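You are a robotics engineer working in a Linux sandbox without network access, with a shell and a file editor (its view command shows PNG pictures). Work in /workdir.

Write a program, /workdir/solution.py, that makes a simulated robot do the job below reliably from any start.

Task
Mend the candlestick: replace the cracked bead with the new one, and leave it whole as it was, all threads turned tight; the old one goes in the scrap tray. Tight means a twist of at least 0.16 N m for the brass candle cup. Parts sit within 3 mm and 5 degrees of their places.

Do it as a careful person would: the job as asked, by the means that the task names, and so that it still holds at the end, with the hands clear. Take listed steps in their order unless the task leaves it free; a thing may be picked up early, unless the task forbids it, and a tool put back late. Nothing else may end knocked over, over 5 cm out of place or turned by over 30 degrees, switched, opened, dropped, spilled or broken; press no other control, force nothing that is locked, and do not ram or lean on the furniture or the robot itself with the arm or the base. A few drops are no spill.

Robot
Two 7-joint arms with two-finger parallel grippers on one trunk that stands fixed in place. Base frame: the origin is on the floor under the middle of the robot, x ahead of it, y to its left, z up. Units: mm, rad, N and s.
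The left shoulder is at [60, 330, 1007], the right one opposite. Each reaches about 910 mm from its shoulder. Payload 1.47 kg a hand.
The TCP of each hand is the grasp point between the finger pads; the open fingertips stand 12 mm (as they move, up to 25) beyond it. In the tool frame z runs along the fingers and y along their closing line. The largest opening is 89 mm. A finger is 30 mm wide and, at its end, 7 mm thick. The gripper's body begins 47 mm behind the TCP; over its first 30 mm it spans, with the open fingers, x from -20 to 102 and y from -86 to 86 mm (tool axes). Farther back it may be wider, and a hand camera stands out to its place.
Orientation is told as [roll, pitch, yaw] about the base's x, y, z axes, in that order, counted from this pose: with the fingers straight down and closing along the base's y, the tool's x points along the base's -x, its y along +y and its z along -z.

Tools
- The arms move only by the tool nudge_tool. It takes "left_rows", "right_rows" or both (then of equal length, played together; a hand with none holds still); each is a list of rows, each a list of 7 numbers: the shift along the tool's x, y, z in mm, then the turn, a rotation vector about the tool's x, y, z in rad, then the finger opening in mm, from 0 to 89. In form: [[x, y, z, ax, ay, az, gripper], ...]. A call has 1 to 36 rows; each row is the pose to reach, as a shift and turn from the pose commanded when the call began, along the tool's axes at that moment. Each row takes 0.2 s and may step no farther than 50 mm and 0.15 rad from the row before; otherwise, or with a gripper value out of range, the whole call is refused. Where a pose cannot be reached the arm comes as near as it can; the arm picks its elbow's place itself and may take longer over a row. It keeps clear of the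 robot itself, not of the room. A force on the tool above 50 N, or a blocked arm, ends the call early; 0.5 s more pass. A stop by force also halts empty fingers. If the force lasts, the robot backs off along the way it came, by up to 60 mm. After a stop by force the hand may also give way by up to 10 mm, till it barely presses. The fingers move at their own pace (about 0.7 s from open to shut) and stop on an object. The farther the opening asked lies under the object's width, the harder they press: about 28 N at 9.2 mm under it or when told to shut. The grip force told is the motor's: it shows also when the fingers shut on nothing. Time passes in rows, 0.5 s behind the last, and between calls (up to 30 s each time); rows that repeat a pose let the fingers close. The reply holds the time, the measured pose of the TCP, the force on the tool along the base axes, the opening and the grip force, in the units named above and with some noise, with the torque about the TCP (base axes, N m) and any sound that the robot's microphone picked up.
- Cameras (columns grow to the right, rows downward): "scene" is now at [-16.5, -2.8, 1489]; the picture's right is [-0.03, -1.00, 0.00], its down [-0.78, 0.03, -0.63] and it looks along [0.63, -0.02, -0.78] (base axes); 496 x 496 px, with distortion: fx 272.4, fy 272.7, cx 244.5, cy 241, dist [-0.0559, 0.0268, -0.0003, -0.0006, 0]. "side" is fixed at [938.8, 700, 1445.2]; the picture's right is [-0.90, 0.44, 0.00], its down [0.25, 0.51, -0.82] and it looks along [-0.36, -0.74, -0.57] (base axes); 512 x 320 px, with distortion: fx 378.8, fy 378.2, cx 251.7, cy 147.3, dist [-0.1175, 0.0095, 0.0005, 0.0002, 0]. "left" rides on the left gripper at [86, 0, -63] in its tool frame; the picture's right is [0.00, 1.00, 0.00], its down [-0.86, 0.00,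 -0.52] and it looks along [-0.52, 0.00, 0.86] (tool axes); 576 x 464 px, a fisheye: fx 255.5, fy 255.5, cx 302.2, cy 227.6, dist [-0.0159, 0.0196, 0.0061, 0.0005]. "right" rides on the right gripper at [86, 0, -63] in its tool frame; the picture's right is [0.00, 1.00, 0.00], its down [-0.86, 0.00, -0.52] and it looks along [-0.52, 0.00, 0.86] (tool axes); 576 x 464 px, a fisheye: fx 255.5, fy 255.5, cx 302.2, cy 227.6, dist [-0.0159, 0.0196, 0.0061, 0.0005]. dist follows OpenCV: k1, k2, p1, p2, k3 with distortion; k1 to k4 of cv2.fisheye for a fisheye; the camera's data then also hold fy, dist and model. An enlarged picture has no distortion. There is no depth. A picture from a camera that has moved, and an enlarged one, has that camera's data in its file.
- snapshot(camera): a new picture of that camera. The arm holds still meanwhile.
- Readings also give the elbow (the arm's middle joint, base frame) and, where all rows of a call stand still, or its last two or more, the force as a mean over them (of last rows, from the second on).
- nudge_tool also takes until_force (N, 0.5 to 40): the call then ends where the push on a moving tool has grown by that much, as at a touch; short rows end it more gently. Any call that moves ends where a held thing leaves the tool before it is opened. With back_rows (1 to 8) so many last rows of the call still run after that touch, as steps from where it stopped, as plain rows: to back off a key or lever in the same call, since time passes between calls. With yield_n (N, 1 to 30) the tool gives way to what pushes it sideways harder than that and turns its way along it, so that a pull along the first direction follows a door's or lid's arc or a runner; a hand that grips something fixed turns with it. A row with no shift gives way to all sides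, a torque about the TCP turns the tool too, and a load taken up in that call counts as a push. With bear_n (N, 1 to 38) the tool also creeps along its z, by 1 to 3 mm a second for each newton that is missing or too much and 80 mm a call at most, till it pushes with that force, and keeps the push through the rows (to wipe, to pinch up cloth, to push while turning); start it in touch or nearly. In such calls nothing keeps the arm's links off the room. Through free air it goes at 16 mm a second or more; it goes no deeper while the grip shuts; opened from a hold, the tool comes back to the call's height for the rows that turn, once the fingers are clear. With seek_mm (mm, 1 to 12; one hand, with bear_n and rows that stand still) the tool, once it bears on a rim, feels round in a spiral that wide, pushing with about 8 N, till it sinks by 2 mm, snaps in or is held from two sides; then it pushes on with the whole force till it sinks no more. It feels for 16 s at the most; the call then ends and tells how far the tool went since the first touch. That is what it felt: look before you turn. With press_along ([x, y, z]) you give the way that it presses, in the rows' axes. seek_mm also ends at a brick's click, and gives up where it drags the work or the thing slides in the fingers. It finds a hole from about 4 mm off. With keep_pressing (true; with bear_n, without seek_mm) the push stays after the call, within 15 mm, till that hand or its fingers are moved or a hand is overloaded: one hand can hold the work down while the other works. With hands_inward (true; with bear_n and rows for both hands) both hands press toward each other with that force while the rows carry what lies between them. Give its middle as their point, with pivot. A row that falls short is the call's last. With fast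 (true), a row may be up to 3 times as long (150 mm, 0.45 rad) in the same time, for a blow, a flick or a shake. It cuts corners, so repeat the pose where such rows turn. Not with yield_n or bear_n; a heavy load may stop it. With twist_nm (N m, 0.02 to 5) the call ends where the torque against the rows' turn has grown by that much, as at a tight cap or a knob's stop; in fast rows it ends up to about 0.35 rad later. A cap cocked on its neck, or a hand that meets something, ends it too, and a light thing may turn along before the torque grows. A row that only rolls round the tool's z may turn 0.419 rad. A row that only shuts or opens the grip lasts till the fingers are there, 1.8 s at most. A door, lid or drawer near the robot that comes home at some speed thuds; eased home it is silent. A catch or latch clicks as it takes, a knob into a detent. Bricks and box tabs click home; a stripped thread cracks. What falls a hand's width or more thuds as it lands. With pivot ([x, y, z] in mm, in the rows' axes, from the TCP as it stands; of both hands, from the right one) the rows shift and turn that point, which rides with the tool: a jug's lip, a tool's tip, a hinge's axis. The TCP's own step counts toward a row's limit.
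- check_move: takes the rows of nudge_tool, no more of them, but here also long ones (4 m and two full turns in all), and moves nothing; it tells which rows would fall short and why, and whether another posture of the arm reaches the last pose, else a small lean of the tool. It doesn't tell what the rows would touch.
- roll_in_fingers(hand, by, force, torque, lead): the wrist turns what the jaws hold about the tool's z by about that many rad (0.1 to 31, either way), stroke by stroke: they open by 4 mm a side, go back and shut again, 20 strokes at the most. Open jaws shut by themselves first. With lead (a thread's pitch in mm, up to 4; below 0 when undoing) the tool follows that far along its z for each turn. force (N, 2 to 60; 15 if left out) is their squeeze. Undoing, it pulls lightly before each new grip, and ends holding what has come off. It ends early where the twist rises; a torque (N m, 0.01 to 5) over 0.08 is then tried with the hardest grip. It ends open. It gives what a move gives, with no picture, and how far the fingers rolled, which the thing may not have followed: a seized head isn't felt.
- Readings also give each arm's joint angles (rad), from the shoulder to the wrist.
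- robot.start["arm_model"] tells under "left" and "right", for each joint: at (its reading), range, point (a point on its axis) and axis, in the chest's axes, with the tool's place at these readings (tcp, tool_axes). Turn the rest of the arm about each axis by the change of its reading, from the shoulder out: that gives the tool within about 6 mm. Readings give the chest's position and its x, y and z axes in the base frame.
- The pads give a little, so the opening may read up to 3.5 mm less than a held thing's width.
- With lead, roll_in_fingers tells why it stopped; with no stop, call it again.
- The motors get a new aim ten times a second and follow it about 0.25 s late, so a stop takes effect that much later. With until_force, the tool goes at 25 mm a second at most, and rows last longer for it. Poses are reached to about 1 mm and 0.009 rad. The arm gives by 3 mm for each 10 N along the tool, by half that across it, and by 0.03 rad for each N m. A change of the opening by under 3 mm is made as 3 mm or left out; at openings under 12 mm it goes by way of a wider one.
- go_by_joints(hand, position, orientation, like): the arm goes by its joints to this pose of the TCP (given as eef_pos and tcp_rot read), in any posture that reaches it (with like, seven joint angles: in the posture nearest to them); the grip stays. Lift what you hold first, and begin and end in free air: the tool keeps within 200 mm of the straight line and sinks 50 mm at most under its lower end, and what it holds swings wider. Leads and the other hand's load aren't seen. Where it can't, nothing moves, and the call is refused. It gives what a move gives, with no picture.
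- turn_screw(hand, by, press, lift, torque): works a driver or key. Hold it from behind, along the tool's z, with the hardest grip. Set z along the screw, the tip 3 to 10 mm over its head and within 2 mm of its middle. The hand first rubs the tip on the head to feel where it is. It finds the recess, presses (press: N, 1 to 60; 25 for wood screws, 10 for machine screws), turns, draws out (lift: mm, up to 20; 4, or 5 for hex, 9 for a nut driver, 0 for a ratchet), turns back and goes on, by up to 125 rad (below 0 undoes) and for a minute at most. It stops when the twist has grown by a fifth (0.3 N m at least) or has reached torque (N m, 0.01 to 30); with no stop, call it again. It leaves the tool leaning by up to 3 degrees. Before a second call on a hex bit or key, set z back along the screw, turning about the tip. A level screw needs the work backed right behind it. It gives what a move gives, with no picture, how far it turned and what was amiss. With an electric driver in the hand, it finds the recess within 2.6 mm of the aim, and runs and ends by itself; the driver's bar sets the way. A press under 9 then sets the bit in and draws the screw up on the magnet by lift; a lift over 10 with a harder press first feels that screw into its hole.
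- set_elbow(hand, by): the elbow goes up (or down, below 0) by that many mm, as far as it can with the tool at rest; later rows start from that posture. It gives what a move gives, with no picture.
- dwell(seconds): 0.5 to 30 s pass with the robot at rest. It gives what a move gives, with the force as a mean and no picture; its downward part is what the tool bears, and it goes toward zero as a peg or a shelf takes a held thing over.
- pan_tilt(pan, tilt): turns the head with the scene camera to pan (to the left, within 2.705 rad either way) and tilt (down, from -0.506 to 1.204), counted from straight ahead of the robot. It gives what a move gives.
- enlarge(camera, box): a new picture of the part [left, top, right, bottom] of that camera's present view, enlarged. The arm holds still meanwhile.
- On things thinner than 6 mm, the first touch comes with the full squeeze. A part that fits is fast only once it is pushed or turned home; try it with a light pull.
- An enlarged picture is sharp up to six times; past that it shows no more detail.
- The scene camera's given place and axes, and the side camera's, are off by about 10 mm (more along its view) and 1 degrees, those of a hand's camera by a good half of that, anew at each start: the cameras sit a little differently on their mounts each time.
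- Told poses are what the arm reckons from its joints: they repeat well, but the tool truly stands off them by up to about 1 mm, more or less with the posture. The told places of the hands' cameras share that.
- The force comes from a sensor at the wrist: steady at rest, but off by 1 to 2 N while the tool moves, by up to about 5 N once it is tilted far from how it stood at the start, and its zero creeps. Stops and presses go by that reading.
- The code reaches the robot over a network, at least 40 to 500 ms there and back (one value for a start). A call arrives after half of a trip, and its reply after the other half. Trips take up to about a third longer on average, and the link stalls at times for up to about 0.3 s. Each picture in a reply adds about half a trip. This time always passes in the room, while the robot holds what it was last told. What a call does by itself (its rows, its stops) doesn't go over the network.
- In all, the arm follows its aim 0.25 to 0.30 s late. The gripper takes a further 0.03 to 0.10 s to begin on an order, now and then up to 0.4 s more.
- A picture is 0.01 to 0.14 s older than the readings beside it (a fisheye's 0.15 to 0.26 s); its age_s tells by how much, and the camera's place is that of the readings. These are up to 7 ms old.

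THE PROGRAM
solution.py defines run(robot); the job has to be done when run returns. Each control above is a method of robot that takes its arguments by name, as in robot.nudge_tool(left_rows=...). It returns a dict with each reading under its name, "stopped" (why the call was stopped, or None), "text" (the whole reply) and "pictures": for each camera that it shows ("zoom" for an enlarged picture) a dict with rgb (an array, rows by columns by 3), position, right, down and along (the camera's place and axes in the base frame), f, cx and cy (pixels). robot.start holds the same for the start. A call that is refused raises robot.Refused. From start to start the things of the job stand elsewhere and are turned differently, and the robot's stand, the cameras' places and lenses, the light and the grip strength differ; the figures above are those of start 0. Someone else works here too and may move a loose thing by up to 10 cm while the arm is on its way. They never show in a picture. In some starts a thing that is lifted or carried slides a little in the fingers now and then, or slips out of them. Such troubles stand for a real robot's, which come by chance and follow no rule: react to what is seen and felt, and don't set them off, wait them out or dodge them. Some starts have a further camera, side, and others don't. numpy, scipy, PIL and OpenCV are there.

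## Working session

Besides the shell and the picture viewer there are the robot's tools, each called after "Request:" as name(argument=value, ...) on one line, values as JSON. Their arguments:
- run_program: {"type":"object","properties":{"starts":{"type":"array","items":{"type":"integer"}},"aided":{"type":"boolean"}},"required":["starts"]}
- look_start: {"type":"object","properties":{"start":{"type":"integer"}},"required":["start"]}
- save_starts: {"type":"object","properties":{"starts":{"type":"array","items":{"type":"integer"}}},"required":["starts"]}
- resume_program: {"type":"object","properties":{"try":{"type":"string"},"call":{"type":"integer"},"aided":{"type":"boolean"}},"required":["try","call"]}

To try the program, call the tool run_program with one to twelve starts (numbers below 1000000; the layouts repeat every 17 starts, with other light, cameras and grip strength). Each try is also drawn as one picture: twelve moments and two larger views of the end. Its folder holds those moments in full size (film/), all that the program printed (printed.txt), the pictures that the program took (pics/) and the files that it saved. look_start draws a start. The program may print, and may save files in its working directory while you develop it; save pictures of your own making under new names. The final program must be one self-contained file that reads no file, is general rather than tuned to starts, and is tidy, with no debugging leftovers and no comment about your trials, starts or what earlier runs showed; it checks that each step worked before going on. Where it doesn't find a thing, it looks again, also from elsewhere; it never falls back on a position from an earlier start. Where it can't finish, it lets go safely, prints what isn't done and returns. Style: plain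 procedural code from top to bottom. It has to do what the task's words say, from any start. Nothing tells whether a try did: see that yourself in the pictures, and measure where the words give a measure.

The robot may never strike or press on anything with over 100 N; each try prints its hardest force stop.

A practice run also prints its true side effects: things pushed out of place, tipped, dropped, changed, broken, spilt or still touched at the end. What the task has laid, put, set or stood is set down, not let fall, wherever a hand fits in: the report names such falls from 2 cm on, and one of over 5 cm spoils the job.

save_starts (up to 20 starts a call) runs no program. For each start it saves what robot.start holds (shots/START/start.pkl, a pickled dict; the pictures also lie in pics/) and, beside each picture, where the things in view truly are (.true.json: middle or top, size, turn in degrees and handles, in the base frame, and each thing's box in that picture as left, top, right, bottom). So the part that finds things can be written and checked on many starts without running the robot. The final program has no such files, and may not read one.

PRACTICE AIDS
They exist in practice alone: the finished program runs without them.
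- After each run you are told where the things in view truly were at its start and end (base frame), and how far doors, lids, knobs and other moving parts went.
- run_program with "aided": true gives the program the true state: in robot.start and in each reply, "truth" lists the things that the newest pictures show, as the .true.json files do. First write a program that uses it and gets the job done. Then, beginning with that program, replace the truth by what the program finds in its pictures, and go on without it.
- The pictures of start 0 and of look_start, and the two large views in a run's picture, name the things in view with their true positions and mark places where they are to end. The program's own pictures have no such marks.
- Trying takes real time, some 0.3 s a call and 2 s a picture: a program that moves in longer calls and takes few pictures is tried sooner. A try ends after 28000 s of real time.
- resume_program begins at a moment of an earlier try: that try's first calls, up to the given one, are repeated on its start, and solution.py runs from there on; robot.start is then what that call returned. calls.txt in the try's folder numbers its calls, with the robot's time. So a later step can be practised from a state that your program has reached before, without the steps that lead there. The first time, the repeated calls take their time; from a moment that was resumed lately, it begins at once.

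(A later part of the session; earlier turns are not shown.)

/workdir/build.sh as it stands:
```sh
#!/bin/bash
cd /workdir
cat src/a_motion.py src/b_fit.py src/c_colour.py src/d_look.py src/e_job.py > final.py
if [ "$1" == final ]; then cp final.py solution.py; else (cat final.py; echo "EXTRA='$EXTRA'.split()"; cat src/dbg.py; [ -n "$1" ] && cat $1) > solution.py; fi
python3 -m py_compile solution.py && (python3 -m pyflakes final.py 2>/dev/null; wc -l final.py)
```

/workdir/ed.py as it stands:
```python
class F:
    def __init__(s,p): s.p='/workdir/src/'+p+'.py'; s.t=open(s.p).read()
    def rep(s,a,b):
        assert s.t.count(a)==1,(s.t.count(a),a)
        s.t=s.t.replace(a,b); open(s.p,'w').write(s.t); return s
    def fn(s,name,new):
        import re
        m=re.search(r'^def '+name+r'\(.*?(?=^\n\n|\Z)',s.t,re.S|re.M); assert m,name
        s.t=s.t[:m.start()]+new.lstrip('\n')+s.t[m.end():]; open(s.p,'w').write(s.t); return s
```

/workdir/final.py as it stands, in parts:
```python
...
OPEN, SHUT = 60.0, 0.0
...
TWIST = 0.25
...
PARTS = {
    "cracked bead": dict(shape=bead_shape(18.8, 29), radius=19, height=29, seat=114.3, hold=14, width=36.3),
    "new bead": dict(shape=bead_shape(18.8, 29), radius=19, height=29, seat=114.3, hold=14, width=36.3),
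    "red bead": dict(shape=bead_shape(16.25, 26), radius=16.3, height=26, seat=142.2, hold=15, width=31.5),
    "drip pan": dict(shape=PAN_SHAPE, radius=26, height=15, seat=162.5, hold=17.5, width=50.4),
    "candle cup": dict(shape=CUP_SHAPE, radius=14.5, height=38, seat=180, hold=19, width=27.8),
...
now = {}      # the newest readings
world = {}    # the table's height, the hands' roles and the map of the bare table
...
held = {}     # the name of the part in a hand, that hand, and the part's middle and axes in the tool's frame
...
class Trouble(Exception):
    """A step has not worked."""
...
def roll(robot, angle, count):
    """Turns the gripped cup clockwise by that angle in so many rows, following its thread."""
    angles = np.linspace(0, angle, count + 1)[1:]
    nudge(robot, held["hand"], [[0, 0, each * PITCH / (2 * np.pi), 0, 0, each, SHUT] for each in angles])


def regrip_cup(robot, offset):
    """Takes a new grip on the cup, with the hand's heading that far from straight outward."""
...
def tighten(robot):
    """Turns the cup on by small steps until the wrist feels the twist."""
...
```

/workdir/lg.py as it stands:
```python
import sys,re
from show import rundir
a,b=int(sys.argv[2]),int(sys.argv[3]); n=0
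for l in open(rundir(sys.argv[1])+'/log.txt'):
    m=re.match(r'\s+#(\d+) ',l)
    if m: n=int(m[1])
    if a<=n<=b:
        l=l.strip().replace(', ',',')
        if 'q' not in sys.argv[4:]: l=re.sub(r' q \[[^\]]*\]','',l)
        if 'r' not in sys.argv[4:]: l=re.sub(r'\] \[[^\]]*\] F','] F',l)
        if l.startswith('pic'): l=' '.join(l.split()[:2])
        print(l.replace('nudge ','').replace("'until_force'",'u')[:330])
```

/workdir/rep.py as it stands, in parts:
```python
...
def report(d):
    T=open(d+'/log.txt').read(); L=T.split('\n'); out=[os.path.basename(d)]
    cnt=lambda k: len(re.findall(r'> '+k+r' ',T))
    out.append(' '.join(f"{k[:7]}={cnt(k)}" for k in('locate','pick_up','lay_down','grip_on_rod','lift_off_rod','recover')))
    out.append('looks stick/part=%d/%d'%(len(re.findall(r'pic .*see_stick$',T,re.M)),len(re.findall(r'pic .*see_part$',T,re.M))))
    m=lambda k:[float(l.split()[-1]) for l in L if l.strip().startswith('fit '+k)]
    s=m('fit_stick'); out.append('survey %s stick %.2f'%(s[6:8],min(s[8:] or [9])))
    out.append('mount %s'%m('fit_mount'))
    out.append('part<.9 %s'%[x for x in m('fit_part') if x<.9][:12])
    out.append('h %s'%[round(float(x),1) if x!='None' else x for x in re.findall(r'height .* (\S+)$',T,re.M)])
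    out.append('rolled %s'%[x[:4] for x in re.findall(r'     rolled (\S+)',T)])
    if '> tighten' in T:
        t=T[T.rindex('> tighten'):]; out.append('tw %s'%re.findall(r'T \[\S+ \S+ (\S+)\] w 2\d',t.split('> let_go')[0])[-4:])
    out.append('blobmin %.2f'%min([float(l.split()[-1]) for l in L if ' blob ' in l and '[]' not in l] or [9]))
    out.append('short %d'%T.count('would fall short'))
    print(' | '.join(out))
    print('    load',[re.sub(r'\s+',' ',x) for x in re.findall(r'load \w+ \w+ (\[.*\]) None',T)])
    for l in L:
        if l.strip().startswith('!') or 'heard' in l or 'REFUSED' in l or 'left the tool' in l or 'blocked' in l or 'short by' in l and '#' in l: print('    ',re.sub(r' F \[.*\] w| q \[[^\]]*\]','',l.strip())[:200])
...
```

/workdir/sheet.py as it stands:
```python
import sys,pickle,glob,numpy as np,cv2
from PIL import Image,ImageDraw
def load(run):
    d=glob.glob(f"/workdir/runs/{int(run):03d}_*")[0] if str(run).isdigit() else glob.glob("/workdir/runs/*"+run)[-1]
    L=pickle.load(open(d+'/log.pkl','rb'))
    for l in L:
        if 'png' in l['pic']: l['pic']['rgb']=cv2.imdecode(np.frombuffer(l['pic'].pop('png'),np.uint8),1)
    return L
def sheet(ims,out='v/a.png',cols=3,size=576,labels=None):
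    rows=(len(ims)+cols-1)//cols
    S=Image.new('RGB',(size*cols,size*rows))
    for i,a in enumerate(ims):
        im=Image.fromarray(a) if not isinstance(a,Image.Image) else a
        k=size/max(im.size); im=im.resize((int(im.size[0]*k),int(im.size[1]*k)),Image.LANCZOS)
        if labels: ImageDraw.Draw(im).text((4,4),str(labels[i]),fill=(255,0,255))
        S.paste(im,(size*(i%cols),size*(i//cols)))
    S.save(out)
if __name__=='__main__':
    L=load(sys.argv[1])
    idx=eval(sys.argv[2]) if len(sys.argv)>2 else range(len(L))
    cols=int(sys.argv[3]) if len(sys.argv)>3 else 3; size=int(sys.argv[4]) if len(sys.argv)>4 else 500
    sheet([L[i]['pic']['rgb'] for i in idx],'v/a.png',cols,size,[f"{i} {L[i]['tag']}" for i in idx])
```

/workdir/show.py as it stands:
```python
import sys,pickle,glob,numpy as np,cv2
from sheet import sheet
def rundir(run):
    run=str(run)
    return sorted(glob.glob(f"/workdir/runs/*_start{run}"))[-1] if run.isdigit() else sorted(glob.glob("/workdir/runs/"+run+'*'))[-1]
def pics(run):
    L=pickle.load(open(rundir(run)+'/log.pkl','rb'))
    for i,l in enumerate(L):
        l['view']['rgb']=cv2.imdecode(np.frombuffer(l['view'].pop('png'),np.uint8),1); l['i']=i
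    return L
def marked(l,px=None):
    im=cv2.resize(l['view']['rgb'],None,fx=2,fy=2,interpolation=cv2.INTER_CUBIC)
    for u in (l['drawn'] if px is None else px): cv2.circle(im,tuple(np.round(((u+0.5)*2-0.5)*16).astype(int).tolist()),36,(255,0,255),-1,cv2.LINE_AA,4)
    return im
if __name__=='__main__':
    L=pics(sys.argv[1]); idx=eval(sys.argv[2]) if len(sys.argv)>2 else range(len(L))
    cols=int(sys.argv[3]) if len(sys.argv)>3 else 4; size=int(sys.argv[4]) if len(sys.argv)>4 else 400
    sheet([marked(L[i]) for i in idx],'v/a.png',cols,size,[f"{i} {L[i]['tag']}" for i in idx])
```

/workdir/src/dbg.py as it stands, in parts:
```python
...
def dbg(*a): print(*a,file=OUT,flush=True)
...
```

```bash
cd /workdir && sed -i "s/ out.append('part<.9 %s'.*//; s/^   out.append('h /    out.append('h /" rep.py && python3 - <<'EOF'
s=open('/workdir/rep.py').read()
print(s.count("part<.9"))
EOF
python3 rep.py 027
```

```text
0
027_start10 | locate=5 pick_up=6 lay_dow=4 grip_on=4 lift_of=4 recover=1 | looks stick/part=13/10 | survey [0.91, 0.93] stick 0.59 | mount [1.0, 0.97, 0.96, 0.96, 0.98] | h ['None', -0.5, -1.2, -0.0, 0.1] | rolled ['24.0'] | tw ['0.11', '0.09', '0.21', '0.31'] | blobmin 0.55 | short 0
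    load ['[ 0.11 0. 14.83] [-0.92 0.17]', '[ 0.02 -0. 13.95] [1.17 0.39]', '[-0.38 0. 18.68] [ 0.16 -0.35]', '[ 0.29 -0. 19.09] [-0.06 0.06]']
     #142 nudge l t317.7 [790.2, 111.9, 809.3] [0.0, 0.3, -2.834] 11.5 g 2.7  ['stopped in row 4 (left hand): the held thing left the tool; the commanded pose is now the measured one']
     ! pick_up Lost('the new bead has slipped out of the fingers')
027_start11 | locate=4 pick_up=4 lay_dow=3 grip_on=4 lift_of=4 recover=0 | looks stick/part=12/8 | survey [0.93, 0.95] stick 0.64 | mount [0.99, 0.99, 0.98, 0.99, 0.98] | h [1.2, 0.2, 0.1, 0.2] | rolled ['24.8'] | tw ['0.19', '0.19', '0.18', '0.26'] | blobmin 0.50 | short 0
    load ['[-0.72 -0. 14.63] [-0.55 -0.03]', '[ 1.6 -0. 13.96] [1.39 0. ]', '[ 0.11 -0. 16.92] [-0.43 -0.23]', '[-0.17 -0. 18.76] [0.01 0.31]']
027_start12 | locate=5 pick_up=6 lay_dow=4 grip_on=4 lift_of=4 recover=1 | looks stick/part=13/11 | survey [0.91, 0.93] stick 0.65 | mount [0.99, 0.96, 0.98, 0.97, 0.99] | h ['None', 1.0, 0.9, 0.3, 0.0] | rolled ['24.4'] | tw ['0.14', '0.24', '0.25', '0.29'] | blobmin 0.52 | short 0
    load ['[-1.22 0. 14.56] [0.58 0.3 ]', '[ 0.45 0. 13.8 ] [1.69 0.38]', '[-0.1 0. 17.28] [-0.01 0.09]', '[ 0.56 -0. 18.42] [-0.12 0.63]']
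     #162 nudge r t352.4 [659.8, -171.7, 878.8] [0.002, -0.003, -2.882] 0.0 g 20.7  ['stopped in row 5 (right hand): the held thing left the tool; the commanded pose is now the measured one']
     ! see_stick Lost('the new bead has slipped out of the fingers')
     ! put_on_rod Lost('the new bead has slipped out of the fingers')
027_start13 | locate=4 pick_up=5 lay_dow=4 grip_on=4 lift_of=4 recover=0 | looks stick/part=12/10 | survey [0.93, 0.93] stick 0.67 | mount [0.98, 0.96, 0.96, 0.96] | h [0.7, 0.7, 0.2, -0.0] | rolled ['24.4'] | tw ['0.17', '0.22', '0.25', '0.33'] | blobmin 0.51 | short 0
    load ['[ 0.56 0. 14.48] [-0.98 0.04]', '[ 0.12 0. 14.04] [ 1.4 -0.04]', '[-0. 0. 16.83] [-0.31 -0.01]', '[-0.03 -0. 19.17] [-0.14 0.11]']
027_start14 | locate=3 pick_up=5 lay_dow=4 grip_on=4 lift_of=4 recover=0 | looks stick/part=12/9 | survey [0.91, 0.93] stick 0.64 | mount [0.99, 0.96, 0.96, 0.96, 0.97] | h [2.3, 1.6, -0.1, 0.0] | rolled ['24.6'] | tw ['0.19', '0.21', '0.13', '0.27'] | blobmin 0.42 | short 0
    load ['[ 0.82 0. 14.45] [-0.69 0.13]', '[ 1.32 0. 13.24] [0.39 0.61]', '[-0.23 0. 18.24] [-0.17 0.22]', '[-0.03 0. 18.65] [-0.07 0.35]']
027_start15 | locate=4 pick_up=5 lay_dow=4 grip_on=4 lift_of=4 recover=0 | looks stick/part=12/10 | survey [0.88, 0.87] stick 0.68 | mount [0.99, 0.91, 0.91, 0.91, 0.99] | h [0.4, 2.3, -0.2, -0.3] | rolled ['24.5'] | tw ['0.22', '0.21', '0.27', '0.32'] | blobmin 0.48 | short 0
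    load ['[-0.56 0. 13.82] [-0.7 0.16]', '[ 0.35 -0. 13.99] [1.56 0.16]', '[-0.03 0. 16.88] [-0.1 0.18]', '[ 0.01 0. 18.41] [ 0.09 -0.07]']
027_start16 | locate=3 pick_up=5 lay_dow=4 grip_on=4 lift_of=4 recover=0 | looks stick/part=12/9 | survey [0.88, 0.92] stick 0.63 | mount [0.92, 0.93, 0.93, 0.91, 0.99] | h [-0.4, -1.7, -0.1, 0.0] | rolled ['23.9'] | tw ['0.13', '0.26', '0.21', '0.35'] | blobmin 0.52 | short 0
    load ['[-1.15 -0. 14.36] [-0.02 0.58]', '[ 0.4 0. 14.62] [ 1.26 -0.39]', '[ 0.28 -0. 16.17] [-0.09 -0.37]', '[ 0.1 -0. 18.45] [ 0.26 -0.27]']
027_start8 | locate=3 pick_up=5 lay_dow=4 grip_on=4 lift_of=4 recover=0 | looks stick/part=12/9 | survey [0.9, 0.92] stick 0.64 | mount [0.99, 0.96, 0.96, 0.96] | h [1.0, 0.5, 0.2, 0.6] | rolled ['24.4'] | tw ['0.09', '0.21', '0.24', '0.29'] | blobmin 0.41 | short 0
    load ['[-1.24 0. 14.58] [-1.15 0.18]', '[ 0.82 -0. 14.41] [0.21 0.06]', '[ 0.56 0. 18.15] [-0.15 0.29]', '[ 0.56 0. 18.83] [-0.28 0.34]']
```

```bash
cd /workdir && export OMP_NUM_THREADS=1 && for s in 10 12; do echo == $s; python3 - <<EOF
import re
T=open('/workdir/runs/027_start$s/log.txt').read()
i=T.index("> recover"); j=T.index("> pick_up ['red",i)
print('\n'.join(l[:150] for l in T[i:j].split('\n') if 'fit_part' not in l and not l.strip().startswith(('#','check'))))
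EOF
done; grep -h "bear_n" runs/027_start16/log.txt runs/027_start13/log.txt | sed 's/ q \[.*//' | cut -c1-170; grep "fit fit_stick" runs/027_start16/log.txt | awk 'NR%2==0' | cut -c1-90 | tail -14
```

```text
== 10
> recover ['new bead'] #142
   pic 23 #148 right recover>see_stick
     fit fit_stick [23] [627.03 -62.25 739.83] [ 0.15 -0.05] 0.91
     fit fit_stick [23] [626.98 -62.21 739.83] [ 0.18 -0.08] 0.86
     height new bead None
  > locate ['new bead'] #148
   pic 24 #153 left recover>locate
     blob 24 new bead [[795.0, 116.0, 740.0]] 0.99
 > locate ['new bead'] #153
   pic 25 #155 left locate
     blob 25 new bead [[796.0, 116.0, 740.0]] 0.99
 > pick_up ['new bead'] #155
     plan ('left', array([796.81, 116.1 , 769.18,   0.32,   0.09,  -0.29]))
   pic 26 #157 left pick_up>see_part
     blob 26 new bead [[790.0, 113.0, 740.0]] 1.0
     part new bead True [793.83 112.95 745.56] [-0.03 -0.    1.  ]
     plan ('left', array([792.62, 112.56, 774.83,   0.31,   0.09,  -0.29]))
 > lay_down [] #161
     spot [452.36  18.43 739.83] [-0.07 -0.02 -0.28]
   pic 27 #163 left lay_down
   pic 28 #168 left lay_down>see_part
     blob 28 new bead [[452.0, 18.0, 740.0]] 0.98
     part new bead True [451.94  17.83 739.83] [-0.02 -0.02  1.  ]
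 > pick_up ['new bead'] #168
     plan ('right', array([451.94,  17.83, 768.84,  -0.17,   0.  ,   0.  ]))
   pic 29 #173 right pick_up>see_part
     blob 29 new bead [[453.0, 18.0, 740.0]] 1.0
     part new bead True [451.41  18.13 740.34] [-0.02  0.    1.  ]
     plan ('right', array([451.41,  18.13, 769.3 ,  -0.17,   0.  ,   0.  ]))
 > put_on_rod [] #177
   pic 30 #179 right put_on_rod>see_stick
     fit fit_stick [30] [627.1  -62.29 739.83] [ 0.19 -0.03] 0.86
     fit fit_stick [30] [627.02 -62.27 739.83] [ 0.22 -0.03] 0.86
     load new bead [ 0.11  0.   14.83] [-0.92  0.17] None
   pic 31 #188 right see_stick
     fit fit_stick [31] [626.99 -62.23 739.83] [-0.16  0.  ] 0.76
     fit fit_stick [31] [626.99 -62.22 739.83] [-0.16 -0.02] 0.73
     height new bead -0.4978579744375793
 
== 12
> recover ['new bead'] #162
   pic 26 #165 right recover>see_stick
     fit fit_stick [26] [514.41 -62.12 738.64] [0.23 0.01] 0.92
     fit fit_stick [26] [514.33 -62.13 738.64] [0.27 0.04] 0.9
     height new bead None
  > locate ['new bead'] #165
   pic 27 #167 right recover>locate
     blob 27 new bead [[626.0, -230.0, 739.0]] 0.99
   pic 28 #170 right recover>locate
     blob 28 new bead [[626.0, -232.0, 739.0]] 0.98
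 > locate ['new bead'] #170
   pic 29 #173 right locate
     blob 29 new bead [[626.0, -230.0, 739.0]] 0.98
 > pick_up ['new bead'] #173
     plan ('right', array([ 625.8 , -229.7 ,  767.14,    1.08,    0.  ,    0.  ]))
   pic 30 #175 right pick_up>see_part
     blob 30 new bead [[626.0, -230.0, 739.0]] 0.97
     part new bead True [ 626.21 -231.54  738.51] [-0.01 -0.03  1.  ]
     plan ('right', array([ 626.21, -231.54,  767.56,    0.17,    0.  ,    0.  ]))
   pic 31 #177 right pick_up>see_part
     blob 31 new bead [[628.0, -232.0, 739.0]] 0.99
     part new bead True [ 626.83 -232.34  738.76] [-0.02 -0.01  1.  ]
     plan ('right', array([ 626.83, -232.34,  767.67,    0.17,    0.  ,    0.  ]))
 > put_on_rod [] #181
   pic 32 #183 right put_on_rod>see_stick
     fit fit_stick [32] [514.1  -61.84 738.63] [0.29 0.03] 0.88
     fit fit_stick [32] [513.99 -61.9  738.63] [0.34 0.03] 0.85
     load new bead [-1.22  0.   14.56] [0.58 0.3 ] None
   pic 33 #191 right see_stick
     fit fit_stick [33] [513.91 -61.97 738.63] [0.37 0.09] 0.81
     fit fit_stick [33] [513.74 -62.06 738.63] [0.43 0.08] 0.87
     height new bead 1.0197652862902942
 
    #32 nudge r t70.6 [506.9, 7.0, 771.6] [0.704, 0.002, -0.925] F [-5.6, -3.7, 11.7] T [-0.03, -0.07, 0.0] w 0.0 g 22.5
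    #33 nudge r t72.9 [506.8, 7.0, 771.6] [0.709, 0.003, -0.923] F [-4.0, -2.6, 11.8] T [0.03, -0.09, 0.01] w 0.0 g 21.9
    #34 nudge r t75.1 [506.8, 7.0, 771.6] [0.709, 0.003, -0.923] F [-3.9, -2.6, 11.6] T [0.05, -0.11, 0.02] w 0.0 g 21.7
    #35 nudge r t77.4 [506.7, 6.9, 771.5] [0.712, 0.003, -0.923] F [-2.3, -1.0, 12.2] T [0.05, -0.13, 0.01] w 0.0 g 21.8
    #229 nudge r t507.8 [508.2, 6.4, 771.6] [0.712, -0.003, -0.918] F [-6.3, -4.2, 12.8] T [-0.01, -0.13, -0.04] w 0.0 g 20.9
    #230 nudge r t510.0 [508.2, 6.4, 771.5] [0.716, -0.004, -0.918] F [-3.8, -2.0, 11.6] T [0.01, -0.14, -0.04] w 0.0 g 20.7
    #231 nudge r t512.2 [508.1, 6.4, 771.5] [0.717, -0.003, -0.92] F [-1.9, -1.9, 10.8] T [0.04, -0.18, -0.02] w 0.0 g 20.7
    #232 nudge r t514.5 [508.1, 6.3, 771.5] [0.719, -0.004, -0.918] F [-2.6, -0.9, 12.1] T [0.05, -0.22, -0.06] w 0.0 g 21.1
    #28 nudge l t62.8 [439.8, -54.9, 771.2] [0.7, -0.005, -2.358] F [-3.7, 2.1, 10.4] T [-0.12, 0.01, -0.05] w 0.0 g 19.4
    #29 nudge l t65.2 [439.7, -54.9, 771.1] [0.703, -0.005, -2.358] F [-3.8, 1.2, 11.9] T [-0.16, 0.03, -0.05] w 0.0 g 19.2
    #30 nudge l t67.6 [439.7, -54.8, 771.1] [0.707, -0.005, -2.358] F [-2.9, 1.0, 13.1] T [-0.18, -0.05, -0.04] w 0.0 g 19.7
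    #31 nudge l t70.1 [439.6, -54.8, 771.1] [0.709, -0.003, -2.356] F [-0.7, 0.3, 12.4] T [-0.18, -0.05, -0.04] w 0.0 g 19.5
    #218 nudge l t522.7 [439.7, -53.8, 770.9] [0.707, -0.002, -2.367] F [-4.8, 3.2, 12.4] T [-0.19, 0.01, -0.11] w 0.0 g 18.8
    #219 nudge l t525.1 [439.7, -53.8, 770.9] [0.708, 0.0, -2.367] F [-2.9, 2.4, 11.6] T [-0.16, -0.03, -0.09] w 0.0 g 18.9
    #220 nudge l t527.6 [439.7, -53.8, 770.9] [0.708, -0.002, -2.367] F [-2.5, 1.2, 11.1] T [-0.2, -0.04, -0.05] w 0.0 g 19.1
    #221 nudge l t530.0 [439.6, -53.7, 770.9] [0.712, -0.002, -2.365] F [-1.0, 1.1, 12.1] T [-0.22, -0.07, -0.08] w 0.0 g 18.3
     fit fit_stick [5, 6, 7] [546.87  36.2  739.78] [ 0.01 -0.08] 0.92
     fit fit_stick [5, 6, 7] [546.87  36.2  739.75] [ 0.01 -0.08] 0.92
     fit fit_stick [8] [546.89  36.33 739.75] [-0.06 -0.08] 0.96
     fit fit_stick [11] [547.1   36.64 739.75] [-0. -0.] 0.94
     fit fit_stick [14] [546.76  36.65 739.75] [ 0.21 -0.16] 0.88
     fit fit_stick [19] [546.87  36.09 739.75] [0.15 0.14] 0.9
     fit fit_stick [27] [547.54  36.31 739.75] [-0.13 -0.01] 0.73
     fit fit_stick [28] [547.27  36.22 739.75] [-0.09  0.  ] 0.81
     fit fit_stick [30] [546.83  36.7  739.75] [ 0.03 -0.11] 0.88
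     fit fit_stick [31] [547.34  36.27 739.75] [-0.02 -0.02] 0.8
     fit fit_stick [33] [546.98  36.33 739.75] [ 0.09 -0.2 ] 0.63
     fit fit_stick [34] [546.98  36.57 739.74] [ 0.09 -0.23] 0.86
     fit fit_stick [36] [546.98  36.9  739.74] [ 0.08 -0.35] 0.8
     fit fit_stick [37] [548.83  33.69 739.74] [ 0.02 -0.12] 0.84
```

```bash
cd /workdir && python3 lg.py 16 226 283 | cut -c1-150 | grep -v fit_part; python3 - <<'EOF'
import re
for s in (13,):
    T=open(f'/workdir/runs/027_start{s}/log.txt').read()
    print([re.sub(r'\s+',' ',x) for x in re.findall(r'fit fit_stick \[\d+\] \[(.*?)\]',T)][1::2])
EOF
```

```text
#226 r t497.0 [440.5,-44.5,884.6] F [0.2,0.5,-1.0] T [0.01,-0.09,-0.03] w 0.0 g 21.3
#227 r t502.9 [508.4,6.3,786.0] F [0.1,0.5,-0.6] T [-0.02,-0.06,-0.03] w 0.0 g 20.8 {u: 5}
#228 r t505.5 [508.3,6.4,771.8] F [-0.7,0.3,-0.1] T [-0.06,-0.1,-0.06] w 0.0 g 20.8 {u: 5} ["stopped in row 10 (right hand): the force on the tool cha
#229 r t507.8 [508.2,6.4,771.6] F [-6.3,-4.2,12.8] T [-0.01,-0.13,-0.04] w 0.0 g 20.9 {'bear_n': 12,'keep_pressing': True}
#230 r t510.0 [508.2,6.4,771.5] F [-3.8,-2.0,11.6] T [0.01,-0.14,-0.04] w 0.0 g 20.7 {'bear_n': 12,'keep_pressing': True}
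#231 r t512.2 [508.1,6.4,771.5] F [-1.9,-1.9,10.8] T [0.04,-0.18,-0.02] w 0.0 g 20.7 {'bear_n': 12,'keep_pressing': True}
#232 r t514.5 [508.1,6.3,771.5] F [-2.6,-0.9,12.1] T [0.05,-0.22,-0.06] w 0.0 g 21.1 {'bear_n': 12,'keep_pressing': True}
> run_down [] #232
#233 roll_ l t576.8 [546.5,36.9,940.8] F [0.9,-0.9,0.2] T [0.11,0.13,0.01] w 43.2 g 0.0 {'by': 31,'force': 15,'lead': 1.0,'torque': 0.06} ['fingers ro
#234 roll_ l t622.6 [547.2,36.3,940.5] F [0.7,-1.0,0.3] T [0.11,0.08,0.02] w 42.0 g 0.0 {'by': 31,'force': 15,'lead': 1.0,'torque': 0.06} ['fingers ro
rolled 23.999
> tighten [] #234
#235 l t624.0 [547.6,36.3,940.6] F [0.8,-1.2,0.8] T [0.15,0.1,0.01] w 45.1 g 0.0
#236 l t628.1 [547.1,36.2,940.4] F [0.8,-1.0,0.7] T [0.12,0.1,0.01] w 45.1 g 0.0
#237 l t629.1 [547.2,36.3,940.4] F [1.6,-0.5,0.6] T [0.08,0.16,0.04] w 28.1 g 27.7
#238 l t630.6 [547.2,36.4,940.4] F [2.4,-1.0,0.7] T [0.11,0.2,0.09] w 28.1 g 28.0
#239 l t632.0 [547.2,36.4,940.4] F [1.7,-1.7,0.7] T [0.25,0.08,0.08] w 28.1 g 27.4
#240 l t633.5 [547.2,36.4,940.4] F [2.1,-1.1,0.7] T [0.09,0.17,0.1] w 28.1 g 28.2
#241 l t634.9 [547.2,36.4,940.3] F [2.0,-0.6,0.7] T [0.14,0.07,0.08] w 28.1 g 27.9
#242 l t636.4 [547.6,36.4,940.3] F [2.6,-0.8,0.7] T [0.17,0.06,0.11] w 28.3 g 28.0
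#243 l t637.8 [547.7,36.3,940.3] F [1.9,-1.2,0.6] T [0.18,0.09,0.05] w 28.3 g 28.1
#244 l t639.3 [547.7,36.3,940.2] F [1.7,-1.1,1.0] T [0.15,0.06,0.13] w 28.3 g 28.0
#245 l t640.7 [547.7,36.3,940.2] F [2.0,-1.4,0.5] T [0.13,0.16,0.09] w 28.3 g 27.5
#246 l t642.2 [547.7,36.3,940.2] F [1.8,-1.3,0.2] T [0.19,0.11,0.14] w 28.3 g 27.7
#247 l t643.6 [547.6,36.3,940.2] F [2.1,-0.9,0.6] T [0.1,0.11,0.2] w 28.3 g 27.7
#248 l t645.1 [547.6,36.3,940.2] F [2.1,-1.2,0.3] T [0.01,0.18,0.24] w 28.3 g 27.4
#249 l t646.5 [547.6,36.3,940.2] F [2.0,-0.8,0.6] T [0.05,0.12,0.26] w 28.3 g 27.9
#250 l t648.0 [547.6,36.3,940.2] F [1.5,-1.2,0.5] T [0.2,0.0,0.26] w 28.3 g 27.5
#251 l t649.4 [547.1,36.6,940.2] F [1.1,-0.8,0.4] T [0.15,0.11,0.26] w 28.3 g 28.3
#252 l t650.9 [546.7,37.0,940.2] F [1.6,-0.6,0.5] T [0.1,0.15,0.23] w 28.3 g 27.7
#253 l t652.3 [546.9,36.9,940.2] F [2.0,1.3,0.9] T [0.11,0.21,0.14] w 28.3 g 28.1
#254 l t653.8 [547.0,36.8,940.2] F [1.6,1.4,0.5] T [0.14,0.11,0.15] w 28.3 g 27.6
#255 l t655.2 [547.0,36.9,940.3] F [1.6,1.2,0.7] T [0.16,0.12,0.09] w 28.1 g 27.8
#256 l t656.7 [546.9,37.1,940.3] F [1.5,1.6,0.9] T [0.11,0.18,0.13] w 27.6 g 27.7
#257 l t658.1 [547.2,36.7,940.3] F [2.5,-0.5,0.8] T [0.17,0.19,0.26] w 27.6 g 27.8
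#258 l t659.6 [547.4,35.7,940.5] F [4.4,-2.2,0.8] T [0.13,0.1,0.21] w 27.6 g 28.1
#259 l t661.0 [547.7,35.2,940.4] F [3.7,-2.6,0.7] T [0.12,0.17,0.35] w 27.6 g 27.5
#260 l t662.1 [546.6,36.5,940.4] F [1.2,-1.0,0.5] T [0.12,0.17,0.02] w 45.1 g 0.1
#261 l t663.5 [547.5,36.0,971.5] F [1.1,-1.2,0.3] T [0.15,0.15,0.02] w 45.1 g 0.1
#262 r t666.4 [438.4,-45.9,880.4] F [0.3,0.6,-1.0] T [0.01,-0.07,-0.04] w 0.0 g 20.6
#263 r t668.9 [439.4,-45.1,1040.3] F [0.0,0.6,-1.0] T [0.01,-0.1,-0.06] w 60.0 g 0.1
#264 r t674.1 [342.3,-403.6,1120.5] F [0.1,0.6,-0.4] T [-0.07,0.0,-0.02] w 60.0 g 0.1
#265 r t676.0 [330.6,-449.0,1130.4] F [0.0,0.5,-0.8] T [-0.06,0.0,-0.01] w 60.0 g 0.0
#266 l t677.4 [547.1,35.5,971.9] F [0.9,-1.1,0.9] T [0.14,0.13,0.01] w 60.0 g 0.0
pic 37
fit fit_stick [37] [548.93  33.4  739.74] [ 0.02 -0.19] 0.75
fit fit_stick [37] [548.83  33.69 739.74] [ 0.02 -0.12] 0.84
height candle cup 0.04607066392293291
> let_go [] #267
#268 l t679.7 [546.6,35.6,1040.1] F [1.2,-0.9,1.0] T [0.11,0.17,0.01] w 60.0 g 0.1
#269 l t684.2 [329.7,449.2,1131.5] F [1.1,-1.3,0.8] T [0.17,0.15,0.02] w 60.0 g 0.1
['475.04 -89.07 739.87', '475.07 -89.38 739.87', '475.17 -89.44 739.87', '474.93 -89.35 739.87', '474.97 -89.37 739.87', '475.19 -89.09 739.87', '475.04 -89.32 739.87', '475.29 -89.36 739.87', '475.05 -89.24 739.86', '475.47 -89.72 739.86', '475.31 -89.46 739.86', '473.78 -90.19 739.86']
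```

```bash
cd /workdir && cat > p1.py <<'EOF'
from ed import F
F('e_job').fn('tighten','''def tighten(robot):
    """Turns the cup on by small steps until the wrist feels the twist."""
    hand = world["worker"]
    idle = now[hand + "_wrist_torque"][2]
    for _ in range(3):
        regrip_cup(robot, 0.8)
        for _ in range(25):
            roll(robot, 0.06, 4)
            if now[hand + "_wrist_torque"][2] - max(idle, 0) > TWIST:
                return
    raise Trouble("the candle cup does not get tight")
''')
F('a_motion').rep('TWIST = 0.25','TWIST = 0.235')
F('e_job').rep('''    for _ in range(4):
        nudge(robot, hand, [[*axes.T @ shift, 0, 0, 0, SHUT]] * 8, bear_n=12,''','''    for _ in range(5):
        nudge(robot, hand, [[*axes.T @ shift, 0, 0, 0, SHUT]] * 8, bear_n=15,''')
F('e_job').rep('np.clip(np.linalg.norm(sideways) / 6, 0.8, 1.5)','np.clip(np.linalg.norm(sideways) / 5, 1, 1.6)')
EOF
python3 p1.py; cat > drops.py <<'EOF'


# ---------------------------------------------------------------- practice only: let go in mid-carry
_nudge=nudge; DROPPED={}; RNG=[]
def nudge(robot,hand,rows,**o):
    if not RNG: RNG.append(np.random.default_rng(int(abs(robot.start['left_eef_pos'][0])*10+robot.start['pictures']['scene']['rgb'].sum()%1000)))
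    rng=RNG[0]
    if held.get('hand')==hand and len(rows)>=5 and not o and CHAIN and CHAIN[-1] in('lay_down','see_stick','lay_in_scrap') and 'let_go' not in CHAIN:
        key=held['name'],'put_on_rod' in CHAIN
        if key not in DROPPED:
            DROPPED[key]=1
            if rng.random()<0.45:
                k=int(rng.integers(2,len(rows)-1)); rows=np.array(rows[:k+2],float); rows[k:,6]=PARTS[held['name']]['width']+14
                dbg('! DROP',key,k); print('drop',key[0])
                robot.nudge_tool(**{hand+'_rows':rows.tolist()}); rows=[[0,0,0,0,0,0,0]]
    return _nudge(robot,hand,rows,**o)
EOF
./build.sh drops.py
```

```text
1330 final.py
```

Request:
run_program(starts=[35,36,37,38], aided=true)

```text
start 35: the program ran to its end; ended at 690 s after 338 calls; force stops 0; side effects: none; picture: runs/028_start35/film.png
truly, at the start (base frame, mm): candlestick foot middle [562.0, 90.0, 825.0], turned -134.0 degrees; blue glass bead middle [562.0, 90.0, 783.0], turned -134.0 degrees; brass spacer middle [562.0, 90.0, 804.0], turned -134.0 degrees; green glass bead middle [562.0, 90.0, 824.0], turned -134.0 degrees; new bead middle [838.0, 183.0, 759.0], turned -130.0 degrees; red glass bead middle [562.0, 90.0, 882.0], turned -134.0 degrees; brass drip pan middle [562.0, 90.0, 902.0], turned -134.0 degrees; brass candle cup middle [562.0, 90.0, 920.0], turned -134.0 degrees; cracked bead middle [562.0, 90.0, 854.0], turned -134.0 degrees; scrap tray top [590.0, -138.0, 744.0], turned -135.0 degrees; scrap tray middle [590.0, -138.0, 754.0], turned -135.0 degrees
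truly, at the end (base frame, mm): candlestick foot middle [562.0, 91.0, 825.0], turned -133.0 degrees; blue glass bead middle [562.0, 91.0, 783.0], turned -133.0 degrees; brass spacer middle [562.0, 91.0, 804.0], turned -133.0 degrees; green glass bead middle [562.0, 91.0, 824.0], turned -133.0 degrees; new bead middle [562.0, 90.0, 854.0], turned 152.0 degrees; red glass bead middle [622.0, -4.0, 755.0], turned -173.0 degrees; brass drip pan middle [481.0, -50.0, 748.0], turned 129.0 degrees; brass candle cup middle [469.0, 35.0, 761.0], turned 58.0 degrees; cracked bead middle [586.0, -135.0, 758.0], turned -129.0 degrees; scrap tray top [590.0, -138.0, 744.0], turned -135.0 degrees
drop candle cup
Looking again: the candle cup has slipped out of the fingers.
drop red bead
Looking again: the red bead has slipped out of the fingers.
drop new bead
Looking again: the new bead has slipped out of the fingers.
drop red bead
Looking again: the red bead has slipped out of the fingers.
Stopped: the red bead does not go on the rod. Not done: put on the red bead; put on the drip pan; screw on the candle cup

start 36: the program ran to its end; ended at 729 s after 284 calls; force stops 0; side effects: none; picture: runs/028_start36/film.png
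truly, at the start (base frame, mm): candlestick foot middle [467.0, -28.0, 825.0], turned -80.0 degrees; blue glass bead middle [467.0, -28.0, 783.0], turned -80.0 degrees; green glass bead middle [467.0, -28.0, 824.0], turned -80.0 degrees; new bead middle [501.0, 214.0, 759.0], turned -60.0 degrees; red glass bead middle [467.0, -28.0, 882.0], turned -80.0 degrees; brass drip pan middle [467.0, -28.0, 902.0], turned -80.0 degrees; brass candle cup middle [467.0, -28.0, 920.0], turned -80.0 degrees; cracked bead middle [467.0, -28.0, 854.0], turned -80.0 degrees; scrap tray top [565.0, -230.0, 744.0], turned -90.0 degrees; repair tray middle [466.0, 165.0, 746.0], turned -60.0 degrees
truly, at the end (base frame, mm): candlestick foot middle [467.0, -29.0, 825.0], turned -81.0 degrees; blue glass bead middle [467.0, -29.0, 783.0], turned -81.0 degrees; brass spacer middle [467.0, -29.0, 804.0], turned -81.0 degrees; green glass bead middle [467.0, -29.0, 824.0], turned -81.0 degrees; new bead middle [467.0, -29.0, 854.0], turned -60.0 degrees; red glass bead middle [467.0, -29.0, 882.0], turned -82.0 degrees; brass drip pan middle [467.0, -29.0, 902.0], turned -108.0 degrees; brass candle cup middle [467.0, -29.0, 920.0], turned 119.0 degrees; cracked bead middle [565.0, -240.0, 758.0], turned -85.0 degrees; scrap tray top [565.0, -230.0, 744.0], turned -90.0 degrees; folded purple t-shirt middle [495.0, 472.0, 771.0], turned -89.0 degrees; folded purple t-shirt middle [486.0, 475.0, 750.0], turned -91.0 degrees
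drop candle cup
Looking again: the candle cup has slipped out of the fingers.
The candlestick is mended.

start 37: the program ran to its end; ended at 315 s after 122 calls; force stops 0; side effects: none; picture: runs/028_start37/film.png
truly, at the start (base frame, mm): candlestick foot middle [376.0, -156.0, 825.0], turned -48.0 degrees; blue glass bead middle [376.0, -156.0, 783.0], turned -48.0 degrees; green glass bead middle [376.0, -156.0, 824.0], turned -48.0 degrees; new bead middle [520.0, 165.0, 759.0], turned -78.0 degrees; red glass bead middle [376.0, -156.0, 882.0], turned -48.0 degrees; brass drip pan middle [375.0, -156.0, 902.0], turned -48.0 degrees; brass candle cup middle [376.0, -156.0, 920.0], turned -48.0 degrees; cracked bead middle [376.0, -156.0, 854.0], turned -48.0 degrees; scrap tray top [520.0, -55.0, 744.0], turned 100.0 degrees; repair tray middle [471.0, 129.0, 746.0], turned -78.0 degrees; scrap tray middle [520.0, -55.0, 754.0], turned 100.0 degrees
truly, at the end (base frame, mm): candlestick foot middle [376.0, -156.0, 825.0], turned -48.0 degrees; blue glass bead middle [376.0, -156.0, 783.0], turned -48.0 degrees; green glass bead middle [376.0, -156.0, 824.0], turned -48.0 degrees; new bead middle [520.0, 165.0, 759.0], turned -78.0 degrees; red glass bead middle [376.0, -156.0, 882.0], turned -48.0 degrees; brass drip pan middle [376.0, -156.0, 902.0], turned -48.0 degrees; brass candle cup middle [336.0, -85.0, 754.0], turned 121.0 degrees; cracked bead middle [376.0, -156.0, 854.0], turned -48.0 degrees; scrap tray top [520.0, -55.0, 744.0], turned 100.0 degrees; folded purple t-shirt middle [495.0, 472.0, 771.0], turned -89.0 degrees; folded purple t-shirt middle [486.0, 475.0, 750.0], turned -91.0 degrees
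drop candle cup
Looking again: the candle cup has slipped out of the fingers.
Stopped: no hand can get at the candle cup. Not done: set aside the candle cup; set aside the drip pan; set aside the red bead; scrap the cracked bead; put on the new bead; put on the red bead; put on the drip pan; screw on the candle cup

start 38: the program ran to its end; ended at 246 s after 101 calls; force stops 0; side effects: none; picture: runs/028_start38/film.png
truly, at the start (base frame, mm): candlestick foot middle [459.0, -217.0, 825.0], turned -166.0 degrees; blue glass bead middle [459.0, -217.0, 783.0], turned -166.0 degrees; green glass bead middle [459.0, -217.0, 824.0], turned -166.0 degrees; new bead middle [781.0, -43.0, 759.0], turned -153.0 degrees; red glass bead middle [459.0, -217.0, 882.0], turned -166.0 degrees; brass drip pan middle [459.0, -217.0, 902.0], turned -166.0 degrees; brass candle cup middle [459.0, -217.0, 920.0], turned -166.0 degrees; cracked bead middle [459.0, -217.0, 854.0], turned -166.0 degrees; scrap tray top [555.0, -315.0, 744.0], turned -135.0 degrees
truly, at the end (base frame, mm): candlestick foot middle [459.0, -217.0, 825.0], turned -166.0 degrees; blue glass bead middle [459.0, -217.0, 783.0], turned -166.0 degrees; green glass bead middle [459.0, -217.0, 824.0], turned -166.0 degrees; new bead middle [781.0, -43.0, 759.0], turned -153.0 degrees; red glass bead middle [458.0, -217.0, 882.0], turned -166.0 degrees; brass drip pan middle [519.0, -244.0, 749.0], turned -140.0 degrees; brass candle cup middle [525.0, -126.0, 759.0], turned -1.0 degrees; cracked bead middle [459.0, -217.0, 854.0], turned -166.0 degrees; scrap tray top [555.0, -315.0, 744.0], turned -135.0 degrees
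drop drip pan
Looking again: the drip pan has slipped out of the fingers.
Stopped: no hand can get at the drip pan. Not done: set aside the drip pan; set aside the red bead; scrap the cracked bead; put on the new bead; put on the red bead; put on the drip pan; screw on the candle cup
```

```bash
cd /workdir && export OMP_NUM_THREADS=1 && cat > ev.py <<'EOF'
import sys,re
from show import rundir
T=open(rundir(sys.argv[1])+'/log.txt').read().split('\n')
D=[i for i,l in enumerate(T) if l.startswith('! DROP') or 'left the tool' in l]
i=D[int(sys.argv[2])] if len(sys.argv)>2 else D[-1]; n=int(sys.argv[3]) if len(sys.argv)>3 else 60
out=[]; best=None; chk=0
for l in T[i:]:
    s=l.strip()
    if s.startswith('#') or s.startswith('fit fit_stick') or s.startswith('fit fit_mount'): continue
    if s.startswith('fit fit_part'):
        m=float(s.split()[-1]); best=(best or [])+[m]; continue
    if s.startswith('check'):
        chk+= 'short' in s; continue
    s=re.sub(r'\s+',' ',s)
    if s.startswith('pic'): s=' '.join(s.split()[:2]+s.split()[3:4])
    if best: s+=' mets %s'%sorted(best)[::-1][:6]; best=None
    if chk: s+=' (%d short)'%chk; chk=0
    out.append(s[:170])
print('\n'.join(out[:n]))
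EOF
python3 ev.py 35 -1 50; echo; python3 ev.py 37; echo; python3 ev.py 38; grep "check" runs/028_start37/log.txt | tail -3
```

```text
! DROP ('red bead', True) 6
! see_stick Lost('the red bead has slipped out of the fingers')
! put_on_rod Lost('the red bead has slipped out of the fingers')
> recover ['red bead'] #230
pic 41 left
height red bead None mets [0.21, 0.15, 0.08]
> locate ['red bead'] #233
pic 42 right
blob 42 red bead [[629.0, -13.0, 739.0]] 0.85
> locate ['red bead'] #239
pic 43 right
blob 43 red bead [[629.0, -11.0, 739.0]] 0.9
> pick_up ['red bead'] #241
plan ('left', array([629.2 , -10.6 , 767.25, 1.26, 0. , 0. ]))
pic 44 left
blob 44 red bead [[633.0, -13.0, 739.0]] 0.98
part red bead True [630.49 -10.77 740.32] [0.03 0.02 1. ] mets [0.73, 0.73, 0.72, 0.71, 0.67, 0.66]
plan ('left', array([630.49, -10.77, 768.82, 1.26, 0. , 0. ]))
> put_on_rod [] #251
pic 45 left
load red bead [-0.01 0. 14.68] [1.33 1.36] None mets [0.6, 0.38, 0.35]
> lift_off_rod [] #258
pic 46 left
load red bead [-0.01 0. 14.68] [1.33 1.36] None mets [0.6, 0.39, 0.38]
> lift_off_rod [] #267
pic 47 left
load red bead [-0.44 0. 15.69] [1.13 2. ] None mets [0.63, 0.35, 0.26]
> lift_off_rod [] #272
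pic 48 left
load red bead [-0.57 0. 15.71] [1.33 2.66] None mets [0.66, 0.33, 0.26]
> lift_off_rod [] #279
pic 49 left
load red bead [-0.57 0. 15.71] [1.33 2.66] None mets [0.6, 0.35, 0.33]
> lift_off_rod [] #288
pic 50 left
load red bead [-0.32 0. 15.3 ] [1.49 2.94] None mets [0.61, 0.36, 0.31]
> lift_off_rod [] #293
pic 51 left
load red bead [-0.32 0. 15.3 ] [1.49 2.94] None mets [0.58, 0.41, 0.35]
> lift_off_rod [] #298
pic 52 left
load red bead [ 0.12 0. 14.76] [1.65 3.4 ] None mets [0.62, 0.39, 0.36]
> lift_off_rod [] #307
! put_on_rod Trouble('the red bead does not go on the rod')
> let_go [] #308
> lay_down [] #308
spot [621.57 -5.17 739.25] [ 1.26 0.03 -0.01]
pic 53 left
pic 54 left
blob 54 red bead [[622.0, -4.0, 739.0]] 0.98

! DROP ('candle cup', False) 12
! lay_down Lost('the candle cup has slipped out of the fingers')
> recover ['candle cup'] #81
pic 9 right
height candle cup None mets [0.18, 0.15, 0.13]
> locate ['candle cup'] #84
pic 10 right
blob 10 candle cup [[333.0, -85.0, 739.0]] 1.0
pic 11 right
blob 11 candle cup [[335.0, -87.0, 739.0]] 1.0
> pick_up ['candle cup'] #89
plan ('right', array([334.61, -85.59, 776.46, 1.92, -0.09, -0.03]))
pic 12 right
blob 12 candle cup [[333.0, -83.0, 739.0]] 1.0
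part candle cup False [335.27 -87.37 738.56] [0. 0. 1.] mets [0.5, 0.47, 0.45, 0.4, 0.33, 0.33]
> locate ['candle cup'] #92
pic 13 right
blob 13 candle cup [[334.0, -84.0, 739.0]] 1.0
plan ('right', array([332.77, -82.54, 776.46, 2.23, -0.08, -0.06]))
pic 14 right
blob 14 candle cup [[333.0, -83.0, 739.0]] 1.0
part candle cup True [334.4 -84.27 740.07] [-0.87 -0.49 0.04] mets [0.78, 0.57, 0.43, 0.4, 0.36, 0.36]
plan ('left', array([326.48, -88.78, 771.42, -2.62, 0.25, -0.43]))
pic 15 left
pic 16 left
blob 16 candle cup [[338.0, -84.0, 739.0]] 0.93
part candle cup True [337.55 -84.57 740.32] [-0.86 -0.51 0. ] mets [0.97, 0.96, 0.59, 0.56, 0.47, 0.45]
plan ('left', array([346.88, -79.03, 770.49, -2.61, -0.41, 0.69]))
pic 17 left
blob 17 candle cup [[336.0, -86.0, 739.0]] 1.0
part candle cup False [337.55 -84.57 740.32] [-0.86 -0.51 0. ] mets [0.54, 0.53, 0.51, 0.47, 0.44, 0.43]
> locate ['candle cup'] #107
pic 18 right
blob 18 candle cup [[334.0, -85.0, 739.0]] 1.0
! plan_grasp Trouble('no hand can get at the candle cup')
! pick_up Trouble('no hand can get at the candle cup')
> let_go [] #114


! DROP ('drip pan', False) 2
! lay_down Lost('the drip pan has slipped out of the fingers')
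> recover ['drip pan'] #88
pic 11 right
height drip pan None mets [0.22, 0.22, 0.2]
> locate ['drip pan'] #91
pic 12 right
blob 12 drip pan [[519.0, -246.0, 740.0]] 0.93
pic 13 right
blob 13 drip pan [[521.0, -244.0, 740.0]] 0.91
> pick_up ['drip pan'] #96
! plan_grasp Trouble('no hand can get at the drip pan') (1 short)
! pick_up Trouble('no hand can get at the drip pan')
> let_go [] #96

     check every row is in reach
     check every row is in reach
     check every row is in reach
```

```bash
cd /workdir && export OMP_NUM_THREADS=1 && python3 - <<'EOF'
from show import *
ims=[];tags=[]
for run,idx in (('35',[44,45]),('37',[11,12,14,16,17]),('38',[13])):
    L=pics(run)
    for i in idx: ims.append(marked(L[i],[])); tags.append(f"{run} {i}")
sheet(ims,'v/a.png',4,450,tags)
EOF
grep "check" runs/028_start38/log.txt | tail -2
```

```text
     check every row is in reach
     check right hand would fall short: row 4, 5, 6, 7, 8 (row 4: joint 7 at its end (1 is at the shoulder); short by 2.0 mm and 0.192 rad; another posture of the arm reaches the last pose)
```

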